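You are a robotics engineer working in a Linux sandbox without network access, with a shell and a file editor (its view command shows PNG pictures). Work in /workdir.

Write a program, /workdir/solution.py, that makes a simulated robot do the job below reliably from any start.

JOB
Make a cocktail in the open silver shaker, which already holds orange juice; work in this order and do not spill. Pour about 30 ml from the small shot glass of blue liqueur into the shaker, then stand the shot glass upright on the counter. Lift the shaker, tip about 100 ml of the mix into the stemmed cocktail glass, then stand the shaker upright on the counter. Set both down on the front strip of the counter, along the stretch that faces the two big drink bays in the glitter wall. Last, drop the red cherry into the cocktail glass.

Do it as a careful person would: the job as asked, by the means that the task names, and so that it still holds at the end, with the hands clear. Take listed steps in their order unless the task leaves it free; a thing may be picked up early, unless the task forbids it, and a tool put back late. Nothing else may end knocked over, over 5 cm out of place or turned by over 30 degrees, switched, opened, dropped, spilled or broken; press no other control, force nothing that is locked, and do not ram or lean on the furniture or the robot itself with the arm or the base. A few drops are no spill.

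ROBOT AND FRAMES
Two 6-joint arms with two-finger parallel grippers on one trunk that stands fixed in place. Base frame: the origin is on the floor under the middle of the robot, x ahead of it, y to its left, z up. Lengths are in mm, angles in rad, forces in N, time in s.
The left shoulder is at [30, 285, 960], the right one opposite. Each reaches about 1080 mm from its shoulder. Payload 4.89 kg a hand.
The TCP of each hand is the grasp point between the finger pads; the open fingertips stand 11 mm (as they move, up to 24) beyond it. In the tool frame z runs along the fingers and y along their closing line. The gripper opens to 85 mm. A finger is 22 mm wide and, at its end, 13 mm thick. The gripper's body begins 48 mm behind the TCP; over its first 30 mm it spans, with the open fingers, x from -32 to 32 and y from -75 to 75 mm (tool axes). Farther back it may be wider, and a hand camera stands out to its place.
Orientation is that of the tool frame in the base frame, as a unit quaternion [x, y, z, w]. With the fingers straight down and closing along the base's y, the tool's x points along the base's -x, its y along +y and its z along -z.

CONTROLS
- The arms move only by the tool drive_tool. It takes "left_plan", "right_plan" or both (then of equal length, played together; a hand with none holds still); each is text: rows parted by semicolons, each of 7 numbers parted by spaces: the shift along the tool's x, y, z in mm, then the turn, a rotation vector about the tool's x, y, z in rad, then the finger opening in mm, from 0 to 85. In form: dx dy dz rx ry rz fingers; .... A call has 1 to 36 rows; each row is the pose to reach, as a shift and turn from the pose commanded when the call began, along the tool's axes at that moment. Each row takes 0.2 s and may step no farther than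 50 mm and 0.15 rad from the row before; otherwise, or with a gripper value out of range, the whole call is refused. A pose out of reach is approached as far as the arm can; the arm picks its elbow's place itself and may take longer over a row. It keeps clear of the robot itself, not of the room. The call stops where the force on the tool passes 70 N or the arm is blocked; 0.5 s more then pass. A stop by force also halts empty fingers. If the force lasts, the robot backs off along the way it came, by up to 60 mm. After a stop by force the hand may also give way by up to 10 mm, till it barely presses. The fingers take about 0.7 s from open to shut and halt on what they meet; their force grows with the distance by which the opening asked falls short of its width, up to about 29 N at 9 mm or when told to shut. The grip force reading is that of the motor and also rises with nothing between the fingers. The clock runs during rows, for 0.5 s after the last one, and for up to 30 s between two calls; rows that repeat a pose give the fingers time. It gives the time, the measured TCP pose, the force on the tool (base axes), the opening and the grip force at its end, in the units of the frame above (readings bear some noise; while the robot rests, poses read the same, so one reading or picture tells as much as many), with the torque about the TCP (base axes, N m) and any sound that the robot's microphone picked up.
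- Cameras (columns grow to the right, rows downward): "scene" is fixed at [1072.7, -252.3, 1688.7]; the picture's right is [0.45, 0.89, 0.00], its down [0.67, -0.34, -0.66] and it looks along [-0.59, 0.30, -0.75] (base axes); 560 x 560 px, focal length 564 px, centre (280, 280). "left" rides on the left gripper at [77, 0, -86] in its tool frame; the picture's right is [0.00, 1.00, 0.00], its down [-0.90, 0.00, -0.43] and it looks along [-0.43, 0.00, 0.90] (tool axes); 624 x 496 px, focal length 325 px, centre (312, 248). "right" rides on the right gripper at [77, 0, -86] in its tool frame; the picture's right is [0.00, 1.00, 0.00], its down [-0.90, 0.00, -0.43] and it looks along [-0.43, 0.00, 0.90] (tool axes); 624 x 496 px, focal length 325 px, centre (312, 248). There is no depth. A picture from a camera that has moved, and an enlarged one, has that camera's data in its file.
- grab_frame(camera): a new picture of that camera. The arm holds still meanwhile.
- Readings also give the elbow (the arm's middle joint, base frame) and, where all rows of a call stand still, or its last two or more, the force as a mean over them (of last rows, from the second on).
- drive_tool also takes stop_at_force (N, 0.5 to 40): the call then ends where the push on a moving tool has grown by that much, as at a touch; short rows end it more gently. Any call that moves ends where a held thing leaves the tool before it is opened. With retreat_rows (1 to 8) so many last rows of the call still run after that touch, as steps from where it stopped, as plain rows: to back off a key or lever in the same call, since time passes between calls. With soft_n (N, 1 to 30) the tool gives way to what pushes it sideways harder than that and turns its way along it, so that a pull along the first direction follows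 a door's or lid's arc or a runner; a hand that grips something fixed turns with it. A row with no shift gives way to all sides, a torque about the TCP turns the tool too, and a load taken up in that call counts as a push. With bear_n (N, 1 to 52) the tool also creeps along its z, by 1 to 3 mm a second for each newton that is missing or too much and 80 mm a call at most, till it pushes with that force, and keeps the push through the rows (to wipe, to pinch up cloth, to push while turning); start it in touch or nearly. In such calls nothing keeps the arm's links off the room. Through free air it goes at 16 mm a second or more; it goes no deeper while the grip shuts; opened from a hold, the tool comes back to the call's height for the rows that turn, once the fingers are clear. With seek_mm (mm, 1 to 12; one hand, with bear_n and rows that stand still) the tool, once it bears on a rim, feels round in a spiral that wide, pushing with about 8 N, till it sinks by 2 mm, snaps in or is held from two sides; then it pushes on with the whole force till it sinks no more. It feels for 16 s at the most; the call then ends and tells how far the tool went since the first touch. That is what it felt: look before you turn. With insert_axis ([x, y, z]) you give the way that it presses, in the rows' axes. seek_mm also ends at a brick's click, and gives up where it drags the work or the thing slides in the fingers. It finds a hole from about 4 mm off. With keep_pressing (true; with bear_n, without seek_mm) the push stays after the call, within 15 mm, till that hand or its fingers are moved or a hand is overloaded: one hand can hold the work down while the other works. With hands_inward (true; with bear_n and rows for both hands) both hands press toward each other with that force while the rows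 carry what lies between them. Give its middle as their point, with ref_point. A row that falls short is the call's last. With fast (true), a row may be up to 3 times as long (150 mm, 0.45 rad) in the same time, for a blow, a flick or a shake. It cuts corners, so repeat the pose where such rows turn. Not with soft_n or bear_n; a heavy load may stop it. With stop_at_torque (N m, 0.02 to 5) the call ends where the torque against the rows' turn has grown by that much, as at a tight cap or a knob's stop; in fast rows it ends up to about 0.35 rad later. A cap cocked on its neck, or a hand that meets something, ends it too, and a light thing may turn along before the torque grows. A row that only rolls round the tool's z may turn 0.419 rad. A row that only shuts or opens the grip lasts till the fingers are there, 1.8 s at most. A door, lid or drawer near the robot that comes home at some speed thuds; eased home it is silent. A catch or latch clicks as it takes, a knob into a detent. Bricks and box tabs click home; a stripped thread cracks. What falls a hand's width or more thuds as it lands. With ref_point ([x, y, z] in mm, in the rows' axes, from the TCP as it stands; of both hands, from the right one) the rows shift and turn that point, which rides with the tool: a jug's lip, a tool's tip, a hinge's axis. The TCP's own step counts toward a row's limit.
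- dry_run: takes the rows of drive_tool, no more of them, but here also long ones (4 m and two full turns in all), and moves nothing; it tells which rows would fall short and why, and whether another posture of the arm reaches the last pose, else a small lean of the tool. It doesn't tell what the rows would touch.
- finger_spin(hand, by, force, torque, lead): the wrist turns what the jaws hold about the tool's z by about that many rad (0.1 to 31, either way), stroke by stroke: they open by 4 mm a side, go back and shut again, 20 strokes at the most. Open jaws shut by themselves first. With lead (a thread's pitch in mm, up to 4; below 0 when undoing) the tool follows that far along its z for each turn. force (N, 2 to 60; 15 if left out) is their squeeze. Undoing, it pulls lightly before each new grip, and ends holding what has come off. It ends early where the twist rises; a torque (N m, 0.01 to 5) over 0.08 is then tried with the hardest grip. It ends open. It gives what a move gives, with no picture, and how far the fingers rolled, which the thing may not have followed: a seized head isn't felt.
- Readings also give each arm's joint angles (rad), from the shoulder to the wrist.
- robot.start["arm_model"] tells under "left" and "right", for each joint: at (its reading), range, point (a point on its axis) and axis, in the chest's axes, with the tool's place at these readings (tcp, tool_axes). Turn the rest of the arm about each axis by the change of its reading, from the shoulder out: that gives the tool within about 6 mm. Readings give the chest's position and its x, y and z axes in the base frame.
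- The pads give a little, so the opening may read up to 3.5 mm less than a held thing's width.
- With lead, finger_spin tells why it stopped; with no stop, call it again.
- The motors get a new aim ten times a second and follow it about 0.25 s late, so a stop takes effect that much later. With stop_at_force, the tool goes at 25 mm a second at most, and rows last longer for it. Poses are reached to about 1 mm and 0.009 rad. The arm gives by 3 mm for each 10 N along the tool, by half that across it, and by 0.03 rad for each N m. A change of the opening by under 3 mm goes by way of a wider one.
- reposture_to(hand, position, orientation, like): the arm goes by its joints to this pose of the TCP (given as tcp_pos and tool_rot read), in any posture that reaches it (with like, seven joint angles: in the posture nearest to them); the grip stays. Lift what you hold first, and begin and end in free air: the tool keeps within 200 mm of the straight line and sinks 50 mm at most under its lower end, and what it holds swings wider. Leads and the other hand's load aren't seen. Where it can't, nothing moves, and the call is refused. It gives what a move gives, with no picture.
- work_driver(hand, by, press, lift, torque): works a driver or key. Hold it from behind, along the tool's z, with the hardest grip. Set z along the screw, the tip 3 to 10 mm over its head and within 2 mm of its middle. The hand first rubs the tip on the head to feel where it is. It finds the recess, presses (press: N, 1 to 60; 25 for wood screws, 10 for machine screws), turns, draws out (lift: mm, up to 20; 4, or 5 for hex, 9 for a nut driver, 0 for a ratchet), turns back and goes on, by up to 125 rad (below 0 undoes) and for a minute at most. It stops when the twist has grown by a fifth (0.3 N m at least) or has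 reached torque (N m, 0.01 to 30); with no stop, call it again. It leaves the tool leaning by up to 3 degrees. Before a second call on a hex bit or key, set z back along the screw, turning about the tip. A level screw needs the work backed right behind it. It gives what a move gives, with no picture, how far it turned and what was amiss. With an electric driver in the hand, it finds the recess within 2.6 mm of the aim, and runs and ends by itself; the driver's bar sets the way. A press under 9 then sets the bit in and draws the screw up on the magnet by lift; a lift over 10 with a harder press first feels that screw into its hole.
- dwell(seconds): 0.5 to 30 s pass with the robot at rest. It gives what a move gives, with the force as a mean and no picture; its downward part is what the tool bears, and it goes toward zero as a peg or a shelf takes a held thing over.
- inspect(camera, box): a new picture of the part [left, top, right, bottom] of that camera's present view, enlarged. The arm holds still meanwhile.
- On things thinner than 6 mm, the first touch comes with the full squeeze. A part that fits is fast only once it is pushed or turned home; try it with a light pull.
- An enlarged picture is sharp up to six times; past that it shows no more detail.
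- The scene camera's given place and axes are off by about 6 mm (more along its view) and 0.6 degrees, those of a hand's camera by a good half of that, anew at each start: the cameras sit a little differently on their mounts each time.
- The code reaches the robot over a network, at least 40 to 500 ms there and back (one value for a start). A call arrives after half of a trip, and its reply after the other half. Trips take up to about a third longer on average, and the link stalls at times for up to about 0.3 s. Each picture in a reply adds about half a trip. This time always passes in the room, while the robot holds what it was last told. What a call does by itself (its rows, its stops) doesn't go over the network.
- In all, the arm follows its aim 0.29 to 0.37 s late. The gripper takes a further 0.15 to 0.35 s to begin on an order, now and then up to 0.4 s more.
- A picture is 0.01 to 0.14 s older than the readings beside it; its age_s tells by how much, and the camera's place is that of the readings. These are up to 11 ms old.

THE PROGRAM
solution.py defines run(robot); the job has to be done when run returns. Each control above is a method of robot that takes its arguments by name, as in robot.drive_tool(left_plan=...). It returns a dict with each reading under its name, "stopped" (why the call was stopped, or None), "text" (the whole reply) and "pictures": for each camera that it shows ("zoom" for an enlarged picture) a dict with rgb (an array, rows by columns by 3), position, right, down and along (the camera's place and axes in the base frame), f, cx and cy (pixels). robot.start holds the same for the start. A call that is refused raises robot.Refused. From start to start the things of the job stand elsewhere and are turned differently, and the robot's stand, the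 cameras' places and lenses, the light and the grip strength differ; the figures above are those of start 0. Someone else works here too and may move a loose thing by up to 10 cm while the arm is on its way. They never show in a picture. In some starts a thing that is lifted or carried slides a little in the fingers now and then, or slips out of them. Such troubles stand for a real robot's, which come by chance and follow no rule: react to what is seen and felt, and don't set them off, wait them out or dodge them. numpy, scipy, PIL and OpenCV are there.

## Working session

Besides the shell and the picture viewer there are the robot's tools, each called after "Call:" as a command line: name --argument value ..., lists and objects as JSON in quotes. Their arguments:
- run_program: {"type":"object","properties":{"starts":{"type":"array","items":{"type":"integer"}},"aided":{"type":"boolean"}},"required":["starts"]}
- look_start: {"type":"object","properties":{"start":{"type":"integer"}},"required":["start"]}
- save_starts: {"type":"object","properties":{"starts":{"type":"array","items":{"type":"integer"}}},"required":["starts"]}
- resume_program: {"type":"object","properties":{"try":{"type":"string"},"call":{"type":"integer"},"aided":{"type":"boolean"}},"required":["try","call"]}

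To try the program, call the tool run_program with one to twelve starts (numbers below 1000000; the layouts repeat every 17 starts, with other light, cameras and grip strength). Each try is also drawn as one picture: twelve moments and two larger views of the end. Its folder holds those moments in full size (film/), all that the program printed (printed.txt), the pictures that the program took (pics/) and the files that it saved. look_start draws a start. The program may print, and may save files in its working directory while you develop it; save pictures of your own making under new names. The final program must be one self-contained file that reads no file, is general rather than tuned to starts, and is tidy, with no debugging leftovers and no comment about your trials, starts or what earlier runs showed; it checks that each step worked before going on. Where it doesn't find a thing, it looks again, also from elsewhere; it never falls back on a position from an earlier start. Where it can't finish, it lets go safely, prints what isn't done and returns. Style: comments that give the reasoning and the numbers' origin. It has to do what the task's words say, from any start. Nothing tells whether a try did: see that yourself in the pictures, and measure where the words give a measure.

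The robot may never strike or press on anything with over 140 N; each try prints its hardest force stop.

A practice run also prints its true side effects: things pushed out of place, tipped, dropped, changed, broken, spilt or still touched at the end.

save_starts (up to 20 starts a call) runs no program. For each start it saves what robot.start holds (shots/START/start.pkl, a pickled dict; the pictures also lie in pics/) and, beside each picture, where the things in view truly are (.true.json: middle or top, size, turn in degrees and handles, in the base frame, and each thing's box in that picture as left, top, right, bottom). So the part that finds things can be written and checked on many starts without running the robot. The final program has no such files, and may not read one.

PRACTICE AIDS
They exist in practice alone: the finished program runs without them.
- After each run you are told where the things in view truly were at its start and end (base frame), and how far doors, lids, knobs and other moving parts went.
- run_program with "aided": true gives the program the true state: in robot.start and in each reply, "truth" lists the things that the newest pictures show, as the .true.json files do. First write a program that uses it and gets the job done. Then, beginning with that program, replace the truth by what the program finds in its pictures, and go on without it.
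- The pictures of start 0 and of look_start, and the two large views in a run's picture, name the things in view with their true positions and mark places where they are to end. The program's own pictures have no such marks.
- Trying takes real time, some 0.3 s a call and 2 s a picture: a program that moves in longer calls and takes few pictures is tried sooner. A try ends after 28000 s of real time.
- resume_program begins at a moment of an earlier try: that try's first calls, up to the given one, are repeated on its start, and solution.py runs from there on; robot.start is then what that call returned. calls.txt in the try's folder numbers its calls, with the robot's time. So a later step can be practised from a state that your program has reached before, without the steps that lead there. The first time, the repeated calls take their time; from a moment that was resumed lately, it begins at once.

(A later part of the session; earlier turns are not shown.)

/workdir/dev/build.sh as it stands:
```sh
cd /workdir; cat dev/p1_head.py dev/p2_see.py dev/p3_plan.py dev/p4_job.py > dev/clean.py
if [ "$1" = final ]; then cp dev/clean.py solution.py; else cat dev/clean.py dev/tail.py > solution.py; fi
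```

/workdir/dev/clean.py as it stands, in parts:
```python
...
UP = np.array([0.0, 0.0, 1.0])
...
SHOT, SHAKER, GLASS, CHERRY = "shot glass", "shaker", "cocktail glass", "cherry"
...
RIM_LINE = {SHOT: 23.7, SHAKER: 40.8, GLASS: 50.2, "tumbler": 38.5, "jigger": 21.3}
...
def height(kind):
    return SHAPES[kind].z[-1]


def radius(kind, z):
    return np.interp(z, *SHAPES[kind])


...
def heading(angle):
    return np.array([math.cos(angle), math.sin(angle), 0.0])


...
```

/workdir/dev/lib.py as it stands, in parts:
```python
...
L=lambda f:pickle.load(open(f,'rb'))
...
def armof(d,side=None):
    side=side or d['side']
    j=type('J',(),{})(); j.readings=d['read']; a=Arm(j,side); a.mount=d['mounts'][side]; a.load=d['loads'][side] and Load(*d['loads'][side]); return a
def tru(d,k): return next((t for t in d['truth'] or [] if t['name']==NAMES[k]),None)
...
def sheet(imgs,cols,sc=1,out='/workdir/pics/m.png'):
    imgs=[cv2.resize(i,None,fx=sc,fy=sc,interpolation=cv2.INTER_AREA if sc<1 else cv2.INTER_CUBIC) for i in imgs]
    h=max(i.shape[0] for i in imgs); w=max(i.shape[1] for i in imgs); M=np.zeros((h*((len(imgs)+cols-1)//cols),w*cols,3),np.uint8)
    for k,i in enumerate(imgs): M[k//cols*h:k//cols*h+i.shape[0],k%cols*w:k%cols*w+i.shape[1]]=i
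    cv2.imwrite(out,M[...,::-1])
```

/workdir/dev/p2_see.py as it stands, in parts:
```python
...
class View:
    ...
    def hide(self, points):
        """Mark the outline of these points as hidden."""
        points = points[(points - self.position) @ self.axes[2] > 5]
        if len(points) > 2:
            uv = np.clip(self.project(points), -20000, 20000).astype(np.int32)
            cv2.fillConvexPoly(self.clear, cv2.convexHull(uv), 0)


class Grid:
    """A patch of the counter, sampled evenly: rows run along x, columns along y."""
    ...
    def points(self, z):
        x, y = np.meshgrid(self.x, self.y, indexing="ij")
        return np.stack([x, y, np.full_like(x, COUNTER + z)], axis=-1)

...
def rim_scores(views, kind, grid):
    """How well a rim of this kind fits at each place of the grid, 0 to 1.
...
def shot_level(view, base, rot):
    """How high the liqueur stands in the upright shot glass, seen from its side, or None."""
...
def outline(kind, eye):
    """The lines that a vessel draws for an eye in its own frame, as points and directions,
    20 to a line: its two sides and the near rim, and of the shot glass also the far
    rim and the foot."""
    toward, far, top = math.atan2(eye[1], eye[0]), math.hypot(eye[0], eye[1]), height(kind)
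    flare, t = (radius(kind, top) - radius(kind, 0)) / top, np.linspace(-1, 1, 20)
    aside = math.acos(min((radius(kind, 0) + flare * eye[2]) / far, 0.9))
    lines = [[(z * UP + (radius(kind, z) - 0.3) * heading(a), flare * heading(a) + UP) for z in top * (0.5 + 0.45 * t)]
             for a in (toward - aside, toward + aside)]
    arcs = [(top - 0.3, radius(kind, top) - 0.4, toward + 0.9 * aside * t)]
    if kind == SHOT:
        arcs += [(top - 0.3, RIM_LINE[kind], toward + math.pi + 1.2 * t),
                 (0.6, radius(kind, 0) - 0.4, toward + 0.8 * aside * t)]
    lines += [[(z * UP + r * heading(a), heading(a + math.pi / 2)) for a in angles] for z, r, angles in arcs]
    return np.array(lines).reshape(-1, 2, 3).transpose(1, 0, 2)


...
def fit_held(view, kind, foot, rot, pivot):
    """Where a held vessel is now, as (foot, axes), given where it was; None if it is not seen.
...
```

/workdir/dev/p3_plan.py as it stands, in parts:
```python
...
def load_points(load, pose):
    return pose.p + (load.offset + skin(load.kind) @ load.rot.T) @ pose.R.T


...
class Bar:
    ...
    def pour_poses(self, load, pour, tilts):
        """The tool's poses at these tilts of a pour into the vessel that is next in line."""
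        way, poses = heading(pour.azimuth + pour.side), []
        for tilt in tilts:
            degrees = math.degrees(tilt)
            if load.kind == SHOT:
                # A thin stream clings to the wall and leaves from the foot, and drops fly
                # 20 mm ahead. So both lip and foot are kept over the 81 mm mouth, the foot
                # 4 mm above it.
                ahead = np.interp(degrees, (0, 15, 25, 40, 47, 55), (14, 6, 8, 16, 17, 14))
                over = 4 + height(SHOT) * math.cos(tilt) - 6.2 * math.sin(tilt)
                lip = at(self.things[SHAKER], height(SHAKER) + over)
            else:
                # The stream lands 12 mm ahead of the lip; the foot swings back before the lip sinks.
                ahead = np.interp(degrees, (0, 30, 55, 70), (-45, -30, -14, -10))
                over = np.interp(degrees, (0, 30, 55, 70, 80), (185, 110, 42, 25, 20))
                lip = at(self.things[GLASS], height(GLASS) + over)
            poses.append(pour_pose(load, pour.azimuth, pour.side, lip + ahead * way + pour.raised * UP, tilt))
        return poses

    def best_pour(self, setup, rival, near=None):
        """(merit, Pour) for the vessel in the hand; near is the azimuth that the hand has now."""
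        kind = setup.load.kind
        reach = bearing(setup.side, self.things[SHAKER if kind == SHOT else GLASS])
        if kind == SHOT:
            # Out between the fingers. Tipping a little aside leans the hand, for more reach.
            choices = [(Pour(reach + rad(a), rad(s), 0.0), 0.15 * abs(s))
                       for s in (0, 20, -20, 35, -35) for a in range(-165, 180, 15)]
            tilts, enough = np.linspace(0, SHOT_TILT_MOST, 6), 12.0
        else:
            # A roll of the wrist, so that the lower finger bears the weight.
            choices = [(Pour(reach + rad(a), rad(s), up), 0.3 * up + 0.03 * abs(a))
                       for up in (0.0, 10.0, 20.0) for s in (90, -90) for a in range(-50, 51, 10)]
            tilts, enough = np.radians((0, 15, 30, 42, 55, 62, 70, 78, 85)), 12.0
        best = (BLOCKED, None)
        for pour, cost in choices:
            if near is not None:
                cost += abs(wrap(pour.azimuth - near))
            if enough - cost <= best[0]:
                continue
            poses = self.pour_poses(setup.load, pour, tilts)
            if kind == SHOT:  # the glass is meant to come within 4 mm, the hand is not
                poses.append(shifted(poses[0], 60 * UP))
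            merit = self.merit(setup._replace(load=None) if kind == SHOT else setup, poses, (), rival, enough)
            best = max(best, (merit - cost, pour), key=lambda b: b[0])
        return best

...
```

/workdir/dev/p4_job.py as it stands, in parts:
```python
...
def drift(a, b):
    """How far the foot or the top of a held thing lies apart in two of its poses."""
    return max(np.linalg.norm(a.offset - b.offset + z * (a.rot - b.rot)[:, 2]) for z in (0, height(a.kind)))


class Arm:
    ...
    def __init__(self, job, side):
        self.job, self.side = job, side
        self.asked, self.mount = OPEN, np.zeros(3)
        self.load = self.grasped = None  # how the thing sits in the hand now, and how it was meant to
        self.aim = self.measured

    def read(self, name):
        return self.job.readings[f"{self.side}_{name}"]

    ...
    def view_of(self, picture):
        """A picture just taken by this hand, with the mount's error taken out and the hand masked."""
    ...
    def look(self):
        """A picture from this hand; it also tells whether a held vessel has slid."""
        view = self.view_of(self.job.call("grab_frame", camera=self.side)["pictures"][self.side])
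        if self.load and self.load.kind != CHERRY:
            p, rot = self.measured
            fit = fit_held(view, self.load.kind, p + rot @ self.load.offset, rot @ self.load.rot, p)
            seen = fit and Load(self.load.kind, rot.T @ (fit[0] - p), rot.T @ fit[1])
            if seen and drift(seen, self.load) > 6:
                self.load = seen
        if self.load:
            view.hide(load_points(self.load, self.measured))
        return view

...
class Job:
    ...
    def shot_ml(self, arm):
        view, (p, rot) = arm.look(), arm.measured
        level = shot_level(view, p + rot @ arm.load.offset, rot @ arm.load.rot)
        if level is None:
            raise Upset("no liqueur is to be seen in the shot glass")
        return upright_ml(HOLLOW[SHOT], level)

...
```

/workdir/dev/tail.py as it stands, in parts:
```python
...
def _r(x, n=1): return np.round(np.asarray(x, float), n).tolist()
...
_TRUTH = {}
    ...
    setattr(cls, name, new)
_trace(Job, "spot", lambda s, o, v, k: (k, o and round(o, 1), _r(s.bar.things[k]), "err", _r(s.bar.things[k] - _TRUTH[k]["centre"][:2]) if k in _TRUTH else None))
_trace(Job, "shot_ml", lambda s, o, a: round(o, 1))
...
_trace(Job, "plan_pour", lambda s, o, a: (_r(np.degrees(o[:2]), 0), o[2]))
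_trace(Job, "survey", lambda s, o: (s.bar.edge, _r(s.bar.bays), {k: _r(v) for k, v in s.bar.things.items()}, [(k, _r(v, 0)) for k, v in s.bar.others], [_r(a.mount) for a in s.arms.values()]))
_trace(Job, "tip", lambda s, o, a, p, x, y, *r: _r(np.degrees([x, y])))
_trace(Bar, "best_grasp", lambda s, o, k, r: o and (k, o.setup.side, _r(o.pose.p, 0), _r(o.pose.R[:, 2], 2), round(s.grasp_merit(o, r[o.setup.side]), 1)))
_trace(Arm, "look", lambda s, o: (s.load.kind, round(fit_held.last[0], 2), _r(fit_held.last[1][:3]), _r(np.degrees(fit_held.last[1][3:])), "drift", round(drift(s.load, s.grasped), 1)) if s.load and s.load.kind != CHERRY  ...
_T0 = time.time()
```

```bash
cd /workdir && python - <<'E'
s=open('dev/p2_see.py').read()
a=s.index("    lines = [[(z * UP + (radius(kind, z) - 0.3)"); b=s.index("    lines += [[(z * UP + r * heading(a)")
s=s[:a]+'''    inset = 0.8 if kind == SHOT else 0.3  # glass edges are rounded, so their lines lie a little inside
    lines = [[(z * UP + (radius(kind, z) - inset) * heading(a), flare * heading(a) + UP)
              for z in top * (0.5 + 0.45 * t)] for a in (toward - aside, toward + aside)]
    arcs = [(top - inset, radius(kind, top) - inset, toward + 0.9 * aside * t)]
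    if kind == SHOT:
        arcs += [(top - inset, RIM_LINE[kind], toward + math.pi + 1.2 * t),
                 (inset, radius(kind, 0) - inset, toward + 0.8 * aside * t)]
'''+s[b:]
open('dev/p2_see.py','w').write(s)
s=open('dev/p3_plan.py').read()
s=s.replace("over = 4 + height(SHOT)","over = 7 + height(SHOT)").replace("# 4 mm above it.","# 7 mm above it.").replace("meant to come within 4 mm","meant to come within 7 mm")
open('dev/p3_plan.py','w').write(s)
s=open('dev/p4_job.py').read()
s=s.replace('''            if seen and drift(seen, self.load) > 6:
                self.load = seen
''','''            self.seen = seen
            if seen and drift(seen, self.load) > 4.5:  # the fit itself wavers by up to 3 mm
                self.load = seen
''')
s=s.replace('''        self.load = self.grasped = None  # how the thing sits in the hand now, and how it was meant to
''','''        # How the held thing sits in the hand: as planned with, as grasped, and as last seen.
        self.load = self.grasped = self.seen = None
''')
s=s.replace('''        level = shot_level(view, p + rot @ arm.load.offset, rot @ arm.load.rot)
''','''        level = arm.seen and shot_level(view, p + rot @ arm.seen.offset, rot @ arm.seen.rot)
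''')
open('dev/p4_job.py','w').write(s)
s=open('dev/tail.py').read()
s=s.replace('''(s.load.kind, round(fit_held.last[0], 2), _r(fit_held.last[1][:3]), _r(np.degrees(fit_held.last[1][3:])), "drift", round(drift(s.load, s.grasped), 1))''','''(_r([f[0] for f in fit_held.last[2]], 2), _r(fit_held.last[1][:3]), _r(np.degrees(fit_held.last[1][3:]), 0), _r(drift(s.load, s.grasped)))''')
s=s.replace("(s.bar.edge, _r(s.bar.bays), {k: _r(v) for k, v in s.bar.things.items()}, [(k, _r(v, 0)) for k, v in s.bar.others], [_r(a.mount) for a in s.arms.values()])","(s.bar.edge, _r(s.bar.bays), len(s.bar.others), [_r(v - _TRUTH[k]['centre'][:2], 0) if k in _TRUTH else _r(v, 0) for k, v in s.bar.things.items()])")
s=s.replace('''(k, o and round(o, 1), _r(s.bar.things[k]), "err", _r(s.bar.things[k] - _TRUTH[k]["centre"][:2]) if k in _TRUTH else None)''','''(k, o and round(o, 1), _r(s.bar.things[k] - _TRUTH[k]["centre"][:2]) if k in _TRUTH else _r(s.bar.things[k]))''')
open('dev/tail.py','w').write(s)
E
cat > dev/lg.sh <<'E'
# short log: only comments, moves and held errors
grep -E '#|MOVED|HELD|force|block' runs/$1/log.txt | sed -E "s/ cpu 0\.[0-9]//; s/^([0-9]+ [0-9.]+) \[[0-9]+\] [a-z_]+ . [^ ]+ \[[^]]*\]/\1/; s/shot glass/shot/g; s/cocktail //g; s/, /,/g; s/ +/ /g; s/\.0([],) ])/\1/g; s/'//g; s/stopped in (row [0-9]+) [^:]*: the force on the tool changed.*/touch \1/; s/^ # //; s/HELD [a-z]+ //" | cut -c1-${2:-120} | tr '\n' '|' | fold -w 4000; echo
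E
sh dev/build.sh
```

```text
(no output)
```

Call:
run_program --starts '[0,2,4,6]' --aided true

```text
start 0: the program ran to its end; ended at 213 s after 95 calls; force stops 0; side effects: none; picture: runs/011_start0/film.png
truly, at the start (base frame, mm): shot glass middle [620.0, 270.0, 850.0], turned -95.0 degrees; cocktail shaker middle [631.0, 150.0, 903.0], turned 101.0 degrees; bar counter front top [780.0, 300.0, 820.0], turned -90.0 degrees; cocktail glass middle [717.0, -71.0, 890.0], turned 85.0 degrees; cocktail cherry middle [745.0, -190.0, 829.0], turned 44.0 degrees
truly, at the end (base frame, mm): shot glass middle [675.0, 375.0, 850.0], turned -91.0 degrees; cocktail shaker middle [731.0, 225.0, 903.0], turned 91.0 degrees; bar counter front top [780.0, 300.0, 820.0], turned -90.0 degrees; cocktail glass middle [717.0, -71.0, 890.0], turned 85.0 degrees; cocktail cherry middle [720.0, -63.0, 922.0], turned 18.0 degrees; soda button middle [715.0, -490.0, 861.0], slid to -0.0 (shut 0.0, open 4.0)
truly, parts that move: soda button slides from 0 (shut) to 4 (open) mm: -0 at the start, -0 to -0 on the way, -0 at the end; cola button slides from 0 (shut) to 4 (open) mm: -0 at the start, -0 to -0 on the way, -0 at the end; top tool unit drawer slides from 0 (shut) to 475 (open) mm: 0 at the start, 0 to 0 on the way, 0 at the end; second tool unit drawer slides from 0 (shut) to 475 (open) mm: 0 at the start, 0 to 0 on the way, 0 at the end; left stock cupboard door turns from 0 (shut) to 108 (open) degrees: 0 at the start, 0 to 0 on the way, 0 at the end
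Poured 27 ml of liqueur and 110 ml of the mix.

start 2: the program ran to its end; ended at 192 s after 93 calls; force stops 0; side effects: none; picture: runs/011_start2/film.png
truly, at the start (base frame, mm): shot glass middle [724.0, 185.0, 850.0], turned 174.0 degrees; cocktail shaker middle [567.0, 3.0, 903.0], turned 103.0 degrees; bar counter front top [730.0, 300.0, 820.0], turned -90.0 degrees; cocktail glass middle [706.0, -120.0, 890.0], turned -1.0 degrees; cocktail cherry middle [547.0, -195.0, 829.0], turned -82.0 degrees
truly, at the end (base frame, mm): shot glass middle [630.0, 223.0, 850.0], turned 169.0 degrees; cocktail shaker middle [629.0, 99.0, 903.0], turned 113.0 degrees; bar counter front top [730.0, 300.0, 820.0], turned -90.0 degrees; cocktail glass middle [706.0, -120.0, 890.0], turned -1.0 degrees; soda button middle [665.0, -490.0, 861.0], slid to -0.0 (shut 0.0, open 4.0); bar spoon middle [805.0, 360.0, 824.0], turned -88.0 degrees; mixer main switch middle [660.0, -622.0, 866.0], turned to 90.0 degrees (shut 0.0, open 90.0)
truly, parts that move: soda button slides from 0 (shut) to 4 (open) mm: -0 at the start, -0 to -0 on the way, -0 at the end; cola button slides from 0 (shut) to 4 (open) mm: -0 at the start, -0 to -0 on the way, -0 at the end; top tool unit drawer slides from 0 (shut) to 475 (open) mm: 0 at the start, 0 to 0 on the way, 0 at the end; second tool unit drawer slides from 0 (shut) to 475 (open) mm: 0 at the start, 0 to 0 on the way, 0 at the end; mixer main switch turns from 0 (shut) to 90 (open) degrees: 90 at the start, 90 to 90 on the way, 90 at the end; left stock cupboard door turns from 0 (shut) to 108 (open) degrees: 0 at the start, 0 to 0 on the way, 0 at the end
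Poured 28 ml of liqueur and 112 ml of the mix.

start 4: the program ran to its end; ended at 185 s after 92 calls; force stops 0; side effects: none; picture: runs/011_start4/film.png
truly, at the start (base frame, mm): shot glass middle [792.0, 314.0, 850.0], turned 24.0 degrees; cocktail shaker middle [645.0, 182.0, 903.0], turned 156.0 degrees; bar counter front top [780.0, 350.0, 820.0], turned -90.0 degrees; cocktail glass middle [617.0, -43.0, 890.0], turned 87.0 degrees; cocktail cherry middle [620.0, -217.0, 829.0], turned -89.0 degrees
truly, at the end (base frame, mm): shot glass middle [723.0, 400.0, 850.0], turned 26.0 degrees; cocktail shaker middle [763.0, 251.0, 903.0], turned 162.0 degrees; bar counter front top [780.0, 350.0, 820.0], turned -90.0 degrees; cocktail glass middle [617.0, -43.0, 890.0], turned 87.0 degrees; soda button middle [715.0, -440.0, 861.0], slid to -0.0 (shut 0.0, open 4.0); cola button middle [715.0, -499.0, 861.0], slid to -0.0 (shut 0.0, open 4.0)
truly, parts that move: soda button slides from 0 (shut) to 4 (open) mm: -0 at the start, -0 to -0 on the way, -0 at the end; cola button slides from 0 (shut) to 4 (open) mm: -0 at the start, -0 to -0 on the way, -0 at the end; mixer main switch turns from 0 (shut) to 90 (open) degrees: 90 at the start, 90 to 90 on the way, 90 at the end; top tool unit drawer slides from 0 (shut) to 475 (open) mm: 0 at the start, 0 to 0 on the way, 0 at the end; second tool unit drawer slides from 0 (shut) to 475 (open) mm: 0 at the start, 0 to 0 on the way, 0 at the end; left stock cupboard door turns from 0 (shut) to 108 (open) degrees: 0 at the start, 0 to 0 on the way, 0 at the end
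Poured 31 ml of liqueur and 110 ml of the mix.

start 6: the program ran to its end; ended at 228 s after 112 calls; force stops 0; side effects: shaker is still touched; cocktail glass is still touched; picture: runs/011_start6/film.png
truly, at the start (base frame, mm): shot glass middle [748.0, 269.0, 850.0], turned -143.0 degrees; cocktail shaker middle [632.0, 91.0, 903.0], turned 37.0 degrees; bar counter front top [780.0, 300.0, 820.0], turned -90.0 degrees; cocktail glass middle [717.0, -143.0, 890.0], turned -14.0 degrees; cocktail cherry middle [785.0, -297.0, 829.0], turned -12.0 degrees
truly, at the end (base frame, mm): shot glass middle [734.0, 299.0, 850.0], turned -145.0 degrees; cocktail shaker middle [673.0, -97.0, 1006.0], turned 20.0 degrees; bar counter front top [780.0, 300.0, 820.0], turned -90.0 degrees; cocktail glass middle [694.0, -122.0, 898.0], turned -10.0 degrees; cocktail cherry middle [785.0, -297.0, 829.0], turned -12.0 degrees; tumbler middle [907.0, -93.0, 866.0], turned -90.0 degrees; tumbler middle [895.0, -213.0, 866.0], turned -90.0 degrees; tumbler middle [895.0, 27.0, 866.0], turned -90.0 degrees; jigger middle [880.0, 142.0, 864.0], turned -90.0 degrees; coaster middle [910.0, -333.0, 823.0], turned -90.0 degrees; soda button middle [715.0, -490.0, 861.0], slid to -0.0 (shut 0.0, open 4.0)
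truly, parts that move: soda button slides from 0 (shut) to 4 (open) mm: -0 at the start, -0 to -0 on the way, -0 at the end; cola button slides from 0 (shut) to 4 (open) mm: -0 at the start, -0 to -0 on the way, -0 at the end; top tool unit drawer slides from 0 (shut) to 475 (open) mm: 0 at the start, 0 to 0 on the way, 0 at the end; second tool unit drawer slides from 0 (shut) to 475 (open) mm: 0 at the start, 0 to 0 on the way, 0 at the end; mixer main switch turns from 0 (shut) to 90 (open) degrees: 90 at the start, 90 to 90 on the way, 90 at the end
Trying again: the cocktail glass does not stay put.
Trying again: the cocktail glass does not stay put.
Not done, because there is no room to pour from the shaker: pouring the drink and standing the shaker; dropping in the cherry.
The left hand could not be cleared: the left arm fell short: None.
Poured 26 ml of liqueur and 0 ml of the mix.
```

```bash
cd /workdir; for s in 0 2 6; do sh dev/lg.sh 011_start$s; done; tail -3 runs/011_start6/log.txt
```

```text
survey (574,[-375,1035],4,[[-1,0],[-1,1],[-1,1],[0,1]]) cpu 2.9|best_grasp (shot,left,[619,270,853],[0.48,-0.14,-0.87],20)|spot (shot,0,[-0.5,0.1])|15 24.5 47.2 err [1.2,0.6,-0.4] tilt 0 vs 0|look ([0.83,0.83,0.86],[0,0,0.2],[0,0],0)|17 27.4 47.2 err [2,-0,-1.1] tilt 0 vs 0|look ([0.78,0.78,0.8],[1.7,0.3,-1.2],[0,0],0)|18 27.4 47.2 err [2,-0,-1.1] tilt 0 vs 0|look ([0.78,0.78,0.81],[1.7,0.3,-1.4],[0,0],0)|shot_ml 50.1|plan_pour ([-13,0],0)|20 33.7 47.2 err [1.5,0.1,-0.9] tilt 0 vs 0|look ([0.71,0.71,0.73],[1.8,-0.3,-1.6],[0,0],0)|spot (shaker,0.8,[-1.1,0.1])|tip [0,53.9]|tip [53.9,0]|25 50.6 47.2 err [1.8,0,-0.7] tilt 0 vs 0|look ([0.78,0.78,0.79],[0.7,-0.3,-0.7],[-0,0],0)|shot_ml 23.0|27 56.8 47.2 err [0.8,-0.5,-0.4] tilt 0 vs 0|look ([0.8,0.8,0.82],[1.3,-0.3,-1.2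],[0,0],0) cpu 1.2|29 63.7 47.2 touch row 17|spot (shot,0.9,[-0,0])|best_grasp (shaker,right,[630,150,912],[0.81,0.58,0],20) cpu 2.4|spot (shaker,4.3,[1.9,3.3])|39 88.3 74.4 err [-1.3,-0.7,-0.2] tilt 0 vs 0|look ([0.5,0.49,0.45],[0.6,1.7,1.2],[0,0],0)|41 90.9 74.4 err [-1.1,-0.2,-0.4] tilt 1 vs 0|look ([0.48,0.5,0.45],[3.6,0.2,1.2],[-0,0],0)|plan_pour ([18,-90],0)|43 97.3 85.1 err [-1.2,-0.1,-0.4] tilt 1 vs 0|spot (glass,3.1,[-0.1,4.2])|watch_glass 0.0|45 101 74.4 err [-1.8,0.6,-0.9] tilt 0 vs 0|look ([0.48,0.4,0.54],[0.3,1.7,0.7],[0,0],0)|tip [0,55]|47 105.7 74.4 err [-2.3,-0.5,-0.2] tilt 54 vs 55|look ([0.55,0.51,0.54],[0,1.4,0],[1,0],0)|48 105.7 85.1 err [-2.3,0.3,0.4] tilt 54 vs 55|spot (glass,None,[-0.1,4.2])|watch_glass 0.0|tip [55,0]|plan_pour ([18,90],0)|51 112.5 85.1 err [-2.3,0.2,-0.5] tilt 0 vs 0|spot (glass,0.1,[-0.2,4.3])|watch_glass 0.0|53 115.7 74.4 err [-2.3,-0,0.2] tilt 0 vs 0|look ([0.45,0.39,0.45],[-1.5,1.7,1.4],[0,0],0)|tip [0,55]|55 120.5 74.4 err [-1.9,0,0.3] tilt 55 vs 55|look ([0.63,0.6,0.64],[-0.8,1.7,1.9],[-1,0],0)|56 120.5 85.1 err [-1.9,0.8,-0.3] tilt 55 vs 55|spot (glass,0.4,[0.1,4.6])|watch_glass 0.0|tip [55,62]|58 124.2 85.1 err [-2.6,0.3,-0.6] tilt 62 vs 62|spot (glass,0.1,[0.2,4.7])|watch_glass 0.0|tip [62,67.1]|60 127 85.1 err [-2.1,0.1,-0.2] tilt 67 vs 67|spot (glass,0.1,[-0,4.6])|watch_glass 0.0|tip [67.1,71.5]|62 131.8 85.1 err [-3,0.1,-0.6] tilt 72 vs 71|spot (glass,0.3,[-0.1,4.9])|watch_glass 0.0|tip [71.5,76]|64 136.8 85.1 err [-2.1,0,-0.2] tilt 76 vs 76|spot (glass,1.1,[-0.2,5.6])|watch_glass 37.7|tip [76,80.2]|66 141.6 85.1 err [-1.8,0,-0.5] tilt 81 vs 80|spot (glass,0.6,[-0,5.2])|watch_glass 91.3|tip [80.2,80.9]|68 145.2 85.1 err [-2.2,0,-0.6] tilt 81 vs 81|spot (glass,0.7,[0.2,5.3])|watch_glass 105.3|tip [80.9,55]|tip [55,0]|71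 153.3 85.1 err [-2.5,-0.3,-0.8] tilt 1 vs 0|spot (glass,0.2,[-0.1,4.5])|watch_glass 110.1|74 165.5 73.8 err [-3,0,0.4] tilt 1 vs 0|look ([0.43,0.42,0.39],[0,1.1,1.6],[1,0],0)|76 171.7 73.8 touch row 17|spot (shaker,2.3,[2.1,2.6])|best_grasp (cherry,right,[745,-189,846],[0,-0,-1],13.9)|spot (cherry,1.2,[-0.9,0.2])|86 195.7 20.5 err [0.7,0,-0.6] tilt 2 vs 0|88 197.9 20.5 err [0.8,0.5,-1.4] tilt 2 vs 0|90 201.7 20.5 err [0.2,0.1,-1.4] tilt 2 vs 0|spot (glass,5.4,[-1.7,-0.6])|
survey (528,[-395,1015],4,[[-1,-1],[-0,-1],[-1,-2],[-1,-1]]) cpu 2.8|best_grasp (shot,left,[723,184,853],[0.49,-0.07,-0.87],20)|spot (shot,0.8,[-0.2,-0.8])|15 22.7 47.5 err [-0.5,0.1,0.1] tilt 0 vs 0|look ([0.82,0.82,0.83],[-1.4,-0.3,1.2],[-1,0],0)|17 25.2 47.5 err [-0.8,-0,-0.3] tilt 0 vs 0|look ([0.85,0.84,0.85],[-0.8,-0.7,0.2],[-1,0],0)|18 25.2 47.5 err [-0.8,-0,-0.3] tilt 0 vs 0|look ([0.85,0.84,0.85],[-0.8,-0.6,0.2],[-1,0],0)|shot_ml 50.1|plan_pour ([-13,0],0)|20 32.2 47.5 err [0.1,-0.6,0.4] tilt 1 vs 0|look ([0.73,0.73,0.73],[-0.7,-0.4,0.4],[-1,0],0)|spot (shaker,1.5,[-0.3,0.1])|tip [0,53.9]|tip [53.9,0]|25 48.3 47.5 err [-0.9,-0.4,0.1] tilt 0 vs 0|look ([0.76,0.76,0.76],[-1,-0.4,0.4],[-1,0],0)|shot_ml 24.6|plan_pour ([-13,0],0)|27 50.5 47.5 err [-0.2,0.1,0.1] tilt 0 vs 0|look ([0.77,0.77,0.77],[-0.8,-0.3,0.2],[-1,0],0)|spot (shaker,0.2,[-0.2,-0])|tip [0,58.4]|tip [58.4,0]|32 67.2 47.4 err [1.2,-0.7,0] tilt 2 vs 0|look ([0.75,0.75,0.76],[1.1,-0.6,0.4],[-0,0],0)|shot_ml 21.8|34 73.1 47.4 err [0.9,0.3,-0] tilt 2 vs 0|look ([0.8,0.79,0.81],[0.7,-0.4,0.7],[-0,0],0)|36 78.9 47.4 touch row 17|spot (shot,2,[-0.2,0.2])|best_grasp (shaker,left,[567,3,912],[0.89,-0.46,0],20) cpu 2.5|spot (shaker,1.4,[-1.2,1])|46 101.7 73.4 err [0.5,-0.6,0.3] tilt 0 vs 0|look ([0.58,0.56,0.55],[0.3,-0.2,-1.2],[-0,0],0)|48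 103.8 73.4 err [0.2,-0.2,0.1] tilt 0 vs 0|look ([0.54,0.45,0.52],[0,-0.2,-0.7],[0,0],0)|plan_pour ([-31,-90],0)|50 107.7 85.1 err [1,-0.1,-0.2] tilt 0 vs 0|spot (glass,2.7,[1.7,-0.8])|watch_glass 0.0|53 115.3 73.4 err [0.6,0.4,0.2] tilt 1 vs 0|look ([0.49,0.41,0.49],[-0.8,0,-0.9],[0,0],0)|tip [0,55]|55 119.7 73.4 err [0.3,-0.2,-0.3] tilt 55 vs 55|look ([0.51,0.49,0.51],[2.5,0.6,-0.7],[0,0],0)|56 119.7 85.1 err [0.3,-0.2,-0.3] tilt 55 vs 55|spot (glass,5.9,[-2.2,-5.1])|watch_glass 0.0|tip [55,62]|58 122.8 85.1 err [0.6,-0.1,0.5] tilt 62 vs 62|spot (glass,0.2,[-2.1,-4.9])|watch_glass 0.0|tip [62,67.1]|60 125.2 85.1 err [0.7,-0.1,-0.3] tilt 67 vs 67|spot (glass,0.2,[-2.1,-4.8])|watch_glass 0.0|tip [67.1,71.5]|62 129.7 85.1 err [0.4,-0.6,0.3] tilt 71 vs 71|spot (glass,0.2,[-2.1,-4.9])|watch_glass 0.0|tip [71.5,76]|64 134.3 85.1 err [1.5,-0.8,-0.2] tilt 76 vs 76|spot (glass,0.3,[-2.5,-5.3])|watch_glass 33.8|tip [76,80.5]|66 138.8 85.1 err [1.3,-0.5,-0.1] tilt 80 vs 80|spot (glass,0.3,[-1.9,-5])|watch_glass 92.8|tip [80.5,81.1]|68 142 85.1 err [0.4,-0.1,-0.1] tilt 81 vs 81|spot (glass,1.3,[-1.3,-4.2])|watch_glass 105.3|tip [81.1,55]|tip [55,0]|71 149.5 85.1 err [1.2,-0.3,0.4] tilt 0 vs 0|spot (glass,1.5,[-0.9,-4.4])|watch_glass 111.7|73 153.7 73.4 err [0.4,-0.3,0.1] tilt 0 vs 0|look ([0.52,0.5,0.48],[-0.4,-0.2,-1.2],[-0,0],0)|75 159.3 73.4 touch row 17|spot (shaker,1.5,[-1.9,0.7])|best_grasp (cherry,right,[546,-196,846],[0,-0,-1],20)|spot (cherry,1.2,[-1.8,-1.4])|84 175.7 19.9 err [0.3,-0.3,1.1] tilt 1 vs 0|86 177.5 21 err [0.9,-0.9,1.5] tilt 18 vs 0|88 181.8 20 err [1.1,-0.3,-0.1] tilt 8 vs 0|spot (glass,3.2,[-1.3,-1.2])|
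survey (576,[-385,1025],4,[[3,2],[0,2],[-1,1],[0,-1]]) cpu 2.7|best_grasp (shot,left,[751,271,853],[0.5,-0.01,-0.87],20)|spot (shot,1.9,[2.1,0.7])|15 26.5 48.5 err [-2.5,0.5,0.2] tilt 0 vs 0|look ([0.82,0.82,0.82],[-2.1,-0.4,0.7],[1,0],0)|17 29.6 48.5 err [-2.2,-0.2,0.5] tilt 0 vs 0|look ([0.82,0.82,0.83],[-2.8,-0.2,0.7],[1,0],0)|18 29.6 48.5 err [-2.2,-0.2,0.5] tilt 0 vs 0|look ([0.82,0.82,0.83],[-2.5,-0.3,0.5],[1,0],0)|shot_ml 48.6|plan_pour ([-3,0],0)|20 37.4 48.5 err [-2.1,0.3,0.9] tilt 1 vs 0|look ([0.7,0.7,0.7],[-1,-0.2,0.4],[0,0],0) cpu 1.1|spot (shaker,1.5,[1.1,0.4])|tip [0,55.4]|tip [55.4,0]|25 55.3 48.5 err [-2.4,-0.5,0.4] tilt 0 vs 0|look ([0.78,0.78,0.79],[-1.8,-0.3,0.2],[0,0],0)|shot_ml 22.1|27 62.1 48.5 err [-2.4,0.3,0.6] tilt 0 vs 0|look ([0.83,0.82,0.85],[-2.1,-0.2,1],[1,0],0)|29 68.9 48.5 touch row 17|spot (shot,0.7,[1.7,0.3])|best_grasp (shaker,left,[633,91,912],[0.95,-0.31,0],20) cpu 2.4|spot (shaker,5.5,[-4.3,1.4])|39 93.8 73.6 err [4.9,0,1.6] tilt 0 vs 0|look ([0.42,0.39,0.36],[4.4,0.3,-1],[0,0],4.5)|41 96.8 73.6 err [0.6,-0,1.5] tilt 0 vs 0|look ([0.41,0.4,0.4],[0,-0.2,-0.4],[-0,0],4.5)|plan_pour ([-32,90],0)|43 102.9 85.6 err [0.7,-1.1,1.7] tilt 0 vs 0|spot (glass,4.2,[1.4,4.7])|watch_glass 0.0|45 109.4 73.6 err [0.4,-0.6,2.1] tilt 0 vs 0|look ([0.43,0.43,0.43],[0.4,-0.6,0],[0,0],4.5)|tip [0,55]|47 114.4 73.6 err [0.7,-0.9,1.8] tilt 55 vs 55|look ([0.44,0.42,0.43],[0.7,1,0],[-0,0],4.5)|48 114.4 85.6 err [0.7,-0.9,1.8] tilt 55 vs 55|spot (glass,None,[1.4,4.7])|watch_glass 0.0|tip [55,0]|plan_pour ([-31,90],0)|51 121.8 85.6 err [1,-0.3,2.1] tilt 0 vs 0|spot (glass,1.1,[2.5,4.9])|watch_glass 0.0|53 123.6 73.6 err [0.5,-0.6,2.2] tilt 0 vs 0|look ([0.44,0.43,0.43],[0.4,-0.3,-0.2],[-1,0],4.5)|tip [0,55]|55 128.7 73.6 err [0.8,-0.5,2.1] tilt 55 vs 55|look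 ([0.45,0.44,0.44],[0.3,1.1,-0.2],[-0,0],4.5)|56 128.7 85.6 err [0.8,-0.5,2.1] tilt 55 vs 55|spot (glass,None,[2.5,4.9])|watch_glass 0.0|tip [55,0]|plan_pour ([-31,90],0)|59 136.4 85.6 err [1.1,-0.6,1.8] tilt 0 vs 0|spot (glass,0.2,[2.7,4.9])|watch_glass 0.0|61 138.2 73.6 err [0.9,-0.4,2.7] tilt 0 vs 0|look ([0.41,0.39,0.41],[0.4,-0.3,0.2],[-0,0],4.5)|tip [0,55]|63 143.3 72.8 err [-0.3,-0.4,2.2] tilt 55 vs 55|look ([0.44,0.43,0.43],[0.8,0.7,0.4],[-0,0],4.5)|64 143.3 85.6 err [-0.3,-0.4,2.2] tilt 55 vs 55|spot (glass,None,[2.7,4.9])|watch_glass 0.0|tip [55,0]|plan_pour ([-31,90],0)|66 149 85.6 err [0,0.1,7.1] tilt 2 vs 0|spot (glass,0.8,[2.1,4.4])|watch_glass 0.0|68 151.2 71.8 err [0.4,0.2,7.8] tilt 2 vs 0|look ([0.16,0.39,0.44],[0.6,0.7,4.9],[2,0],7.8)|tip [0,55]|70 156.3 71.8 err [0.6,-1.1,2.9] tilt 55 vs 55|look ([0.39,0.38,0.44],[-0.7,1,0],[0,0],7.8)|71 156.3 85.6 err [0.6,-1.1,2.9] tilt 55 vs 55|spot (glass,None,[2.1,4.4])|watch_glass 0.0|tip [55,0]|plan_pour ([-31,90],0)|74 163.5 85.6 err [-0.4,-0.4,2.7] tilt 1 vs 0|spot (glass,0.7,[2.4,5])|watch_glass 0.0|76 165.3 71.8 err [-0.3,-1.2,3.4] tilt 1 vs 0|look ([0.39,0.36,0.42],[-0.4,-0.4,0.2],[-0,0],7.8)|tip [0,55]|78 170.3 71.8 err [-0.4,-1,2.6] tilt 55 vs 55|look ([0.38,0.37,0.45],[0.3,0.3,0.4],[0,0],7.8)|79 170.3 85.6 err [-0.4,-1,2.6] tilt 55 vs 55|spot (glass,None,[2.4,5])|watch_glass 0.0|tip [55,0]|plan_pour ([-31,90],0)|82 177.3 85.6 err [-0.1,-0.4,2.9] tilt 1 vs 0|spot (glass,None,[2.4,5])|watch_glass 0.0|84 182.2 85.6 err [-0.1,-0.4,2.9] tilt 1 vs 0|plan_pour ([-43,-90],0)|86 185.4 85.6 err [-0.2,-0.3,2.9] tilt 1 vs 0|spot (glass,None,[-139.1,-338.5])|watch_glass 0.0|88 188.7 85.6 err [0,-0.4,2.8] tilt 1 vs 0|90 191 85.6 err [-0,-0.4,3] tilt 1 vs 0|92 193.6 85.6 err [-0.2,-0.3,2.9] tilt 1 vs 0|94 197.1 85.6 err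 [-0.1,-0.5,3] tilt 1 vs 0|plan_pour ([-51,-90],0)|96 200.2 85.6 err [-0.2,-0.3,2.9] tilt 1 vs 0|spot (glass,92.1,[-174.7,-364])|watch_glass 0.0|plan_pour ([-45,-90],0)|98 202.5 85.6 err [-0.2,-0.2,2.9] tilt 1 vs 0|spot (glass,None,[-174.7,-364])|watch_glass 0.0|100 206.1 85.6 err [-0.1,-0.5,2.9] tilt 1 vs 0|102 208.4 85.6 err [-0,-0.4,3] tilt 1 vs 0|104 211 85.6 err [-0.1,-0.4,2.8] tilt 1 vs 0
|106 214.5 85.6 err [0,-0.4,2.9] tilt 1 vs 0|plan_pour ([-51,-90],0)|108 217.6 85.6 err [-0.2,-0.3,2.9] tilt 1 vs 0|spot (glass,92.3,[-175.2,-363.1])|watch_glass 0.0|plan_pour ([-45,-90],0)|110 219.9 85.6 err [-0.2,-0.3,2.9] tilt 1 vs 0|spot (glass,92.3,[-175.7,-455.4])|watch_glass 0.0|
   # watch_glass 0.0 cpu 0.1
111 223.7 [620] drive l run/wind_up/stand/go/travel/follow [670.0, -98.0, 970.0] 67.4   
112 227.4 [634] drive r run/wind_up/park/travel/follow [450.0, -430.0, 1209.0] 85.6   
```

View /workdir/runs/011_start6/film.png

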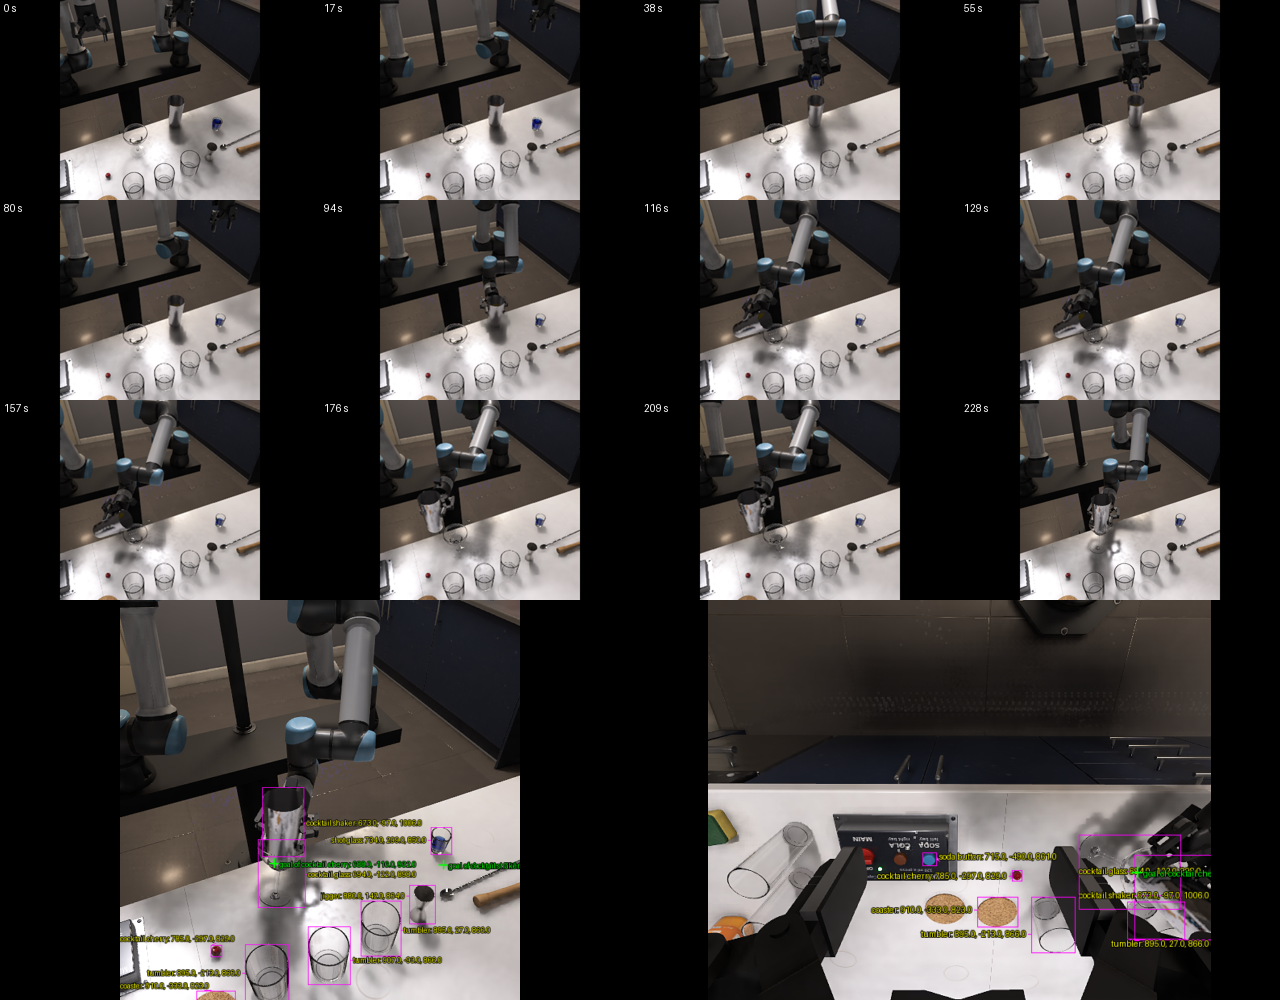

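```bash
cd /workdir && python - <<'E'
exec(open('/workdir/dev/lib.py').read())
out=[L(f'runs/011_start{n}.pkl')['pic']['rgb'] for n in ('6/v043','6/v048','6/v084','0/v048','0/v066','0/v071','2/v068','2/v071','0/v090','0/v094','2/v092','2/v032') if os.path.exists(f'runs/011_start{n}.pkl')]
sheet(out,4,.55); print(len(out),[o.shape for o in out][:2])
E
ls runs/011_start0/v09*
```

```text
12 [(496, 624, 3), (496, 624, 3)]
runs/011_start0/v090.pkl
runs/011_start0/v094.pkl
```

View /workdir/pics/m.png

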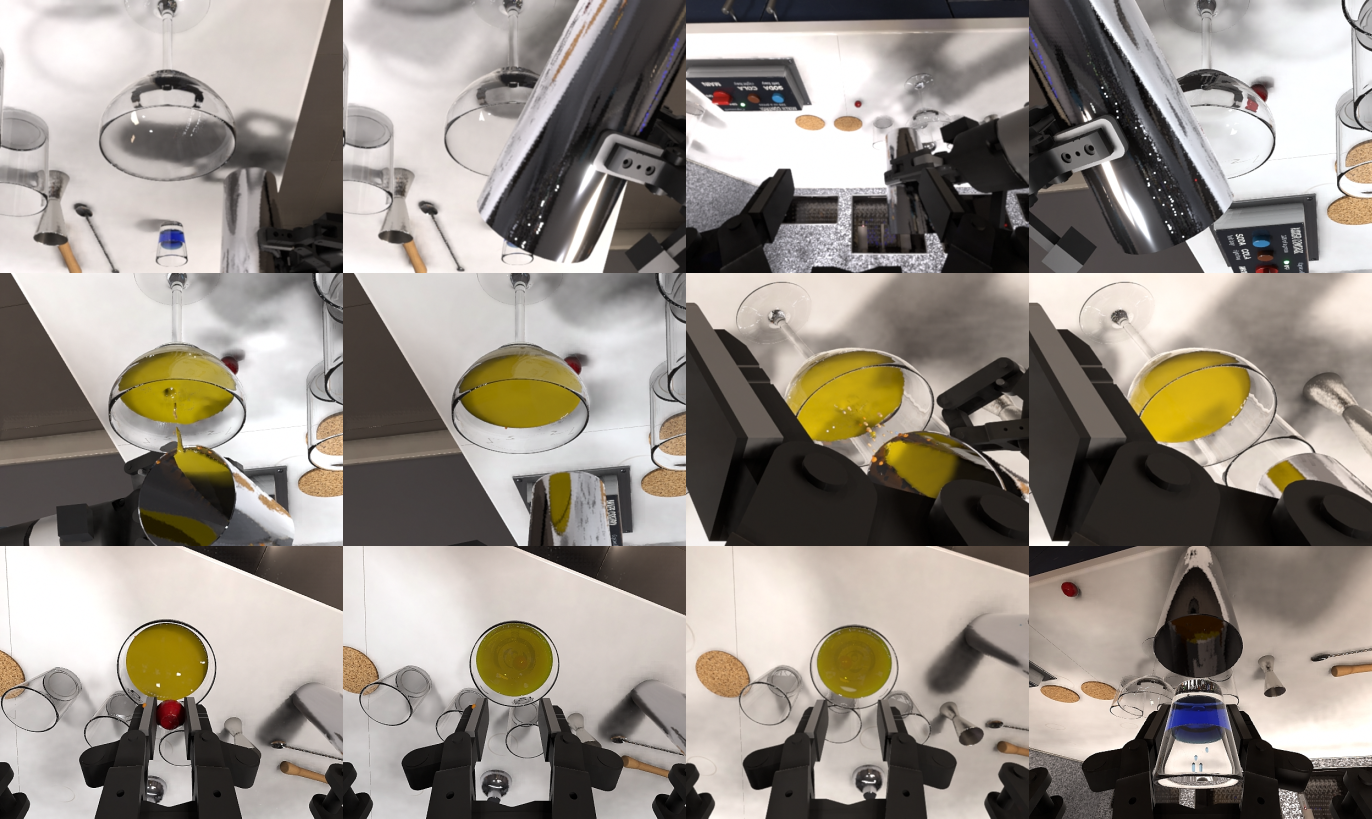

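```bash
cd /workdir && cat > dev/t_rim.py <<'E'
exec(open('/workdir/dev/lib.py').read())
res={}
for r in sys.argv[1:]:
  T={}
  for f in sorted(glob.glob(f'runs/{r}/v*.pkl')):
    d=L(f); who=[w for w in d['who'] if w not in('new','look','look_closely','serve')]
    for k in (GLASS,SHAKER):
        if tru(d,k): T[k]=np.array(tru(d,k)['centre'][:2])
    k={'watch_glass':GLASS,'over_shaker':SHAKER,'garnish':GLASS,'search':GLASS}.get(who[-1])
    if who[-1] in('take','see_standing') and d['read'][d['side']+'_joint angles'][5]<0 and not d['loads'][d['side']]: k=SHAKER
    if not k or k not in T: continue
    a=armof(d); v=a.view_of(d['pic'])
    for s in ('left','right'):
        b=armof(d,s)
        if b.load: v.hide(load_points(b.load,b.measured))
    g=Grid(T[k]-200,T[k]+200,1.); S=rim_scores([v],k,g); D=np.linalg.norm(g.points(0)[...,:2]-T[k],axis=2)
    res.setdefault((who[-1],k),[]).append((int(100*S[D<9].max()),int(100*S[D>22].max())))
for k,v in res.items(): print(k,' '.join(f'{a}/{b}' for a,b in v))
E
python dev/t_rim.py 011_start{0,2,4,6} 010_start0
```

```text
('over_shaker', 'shaker') 87/68 88/72 88/72 82/44 80/42 86/72 87/67 86/54
('take', 'shaker') 82/39 81/61 78/45 79/51
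('watch_glass', 'cocktail glass') 92/45 69/46 87/45 83/45 85/45 86/46 87/46 86/45 85/47 85/51 87/58 85/38 62/50 61/50 62/50 62/50 59/47 54/50 57/56 59/54 91/40 89/40 90/42 90/43 88/43 83/34 83/38 86/40 86/47 82/49 59/38 78/40 59/38 78/40 62/38 76/39 60/41 78/39 58/43 75/37 0/31 0/34 7/25 0/31 8/24
('see_standing', 'shaker') 91/36 85/57 95/37
('garnish', 'cocktail glass') 97/40 96/41 96/54 91/49 97/36 97/39
('search', 'cocktail glass') 13/41 0/24 31/41 0/26 20/41 0/29 37/46 0/23 17/41 0/49 0/40 67/43 0/48 0/31 66/44 0/49 0/42 72/43 0/44 0/42 79/46 0/41 0/39 80/46 0/40 0/41 79/45 0/39 0/40 79/46 0/41 0/37 76/46 0/40 0/42 79/47 0/42 0/40 80/46
```

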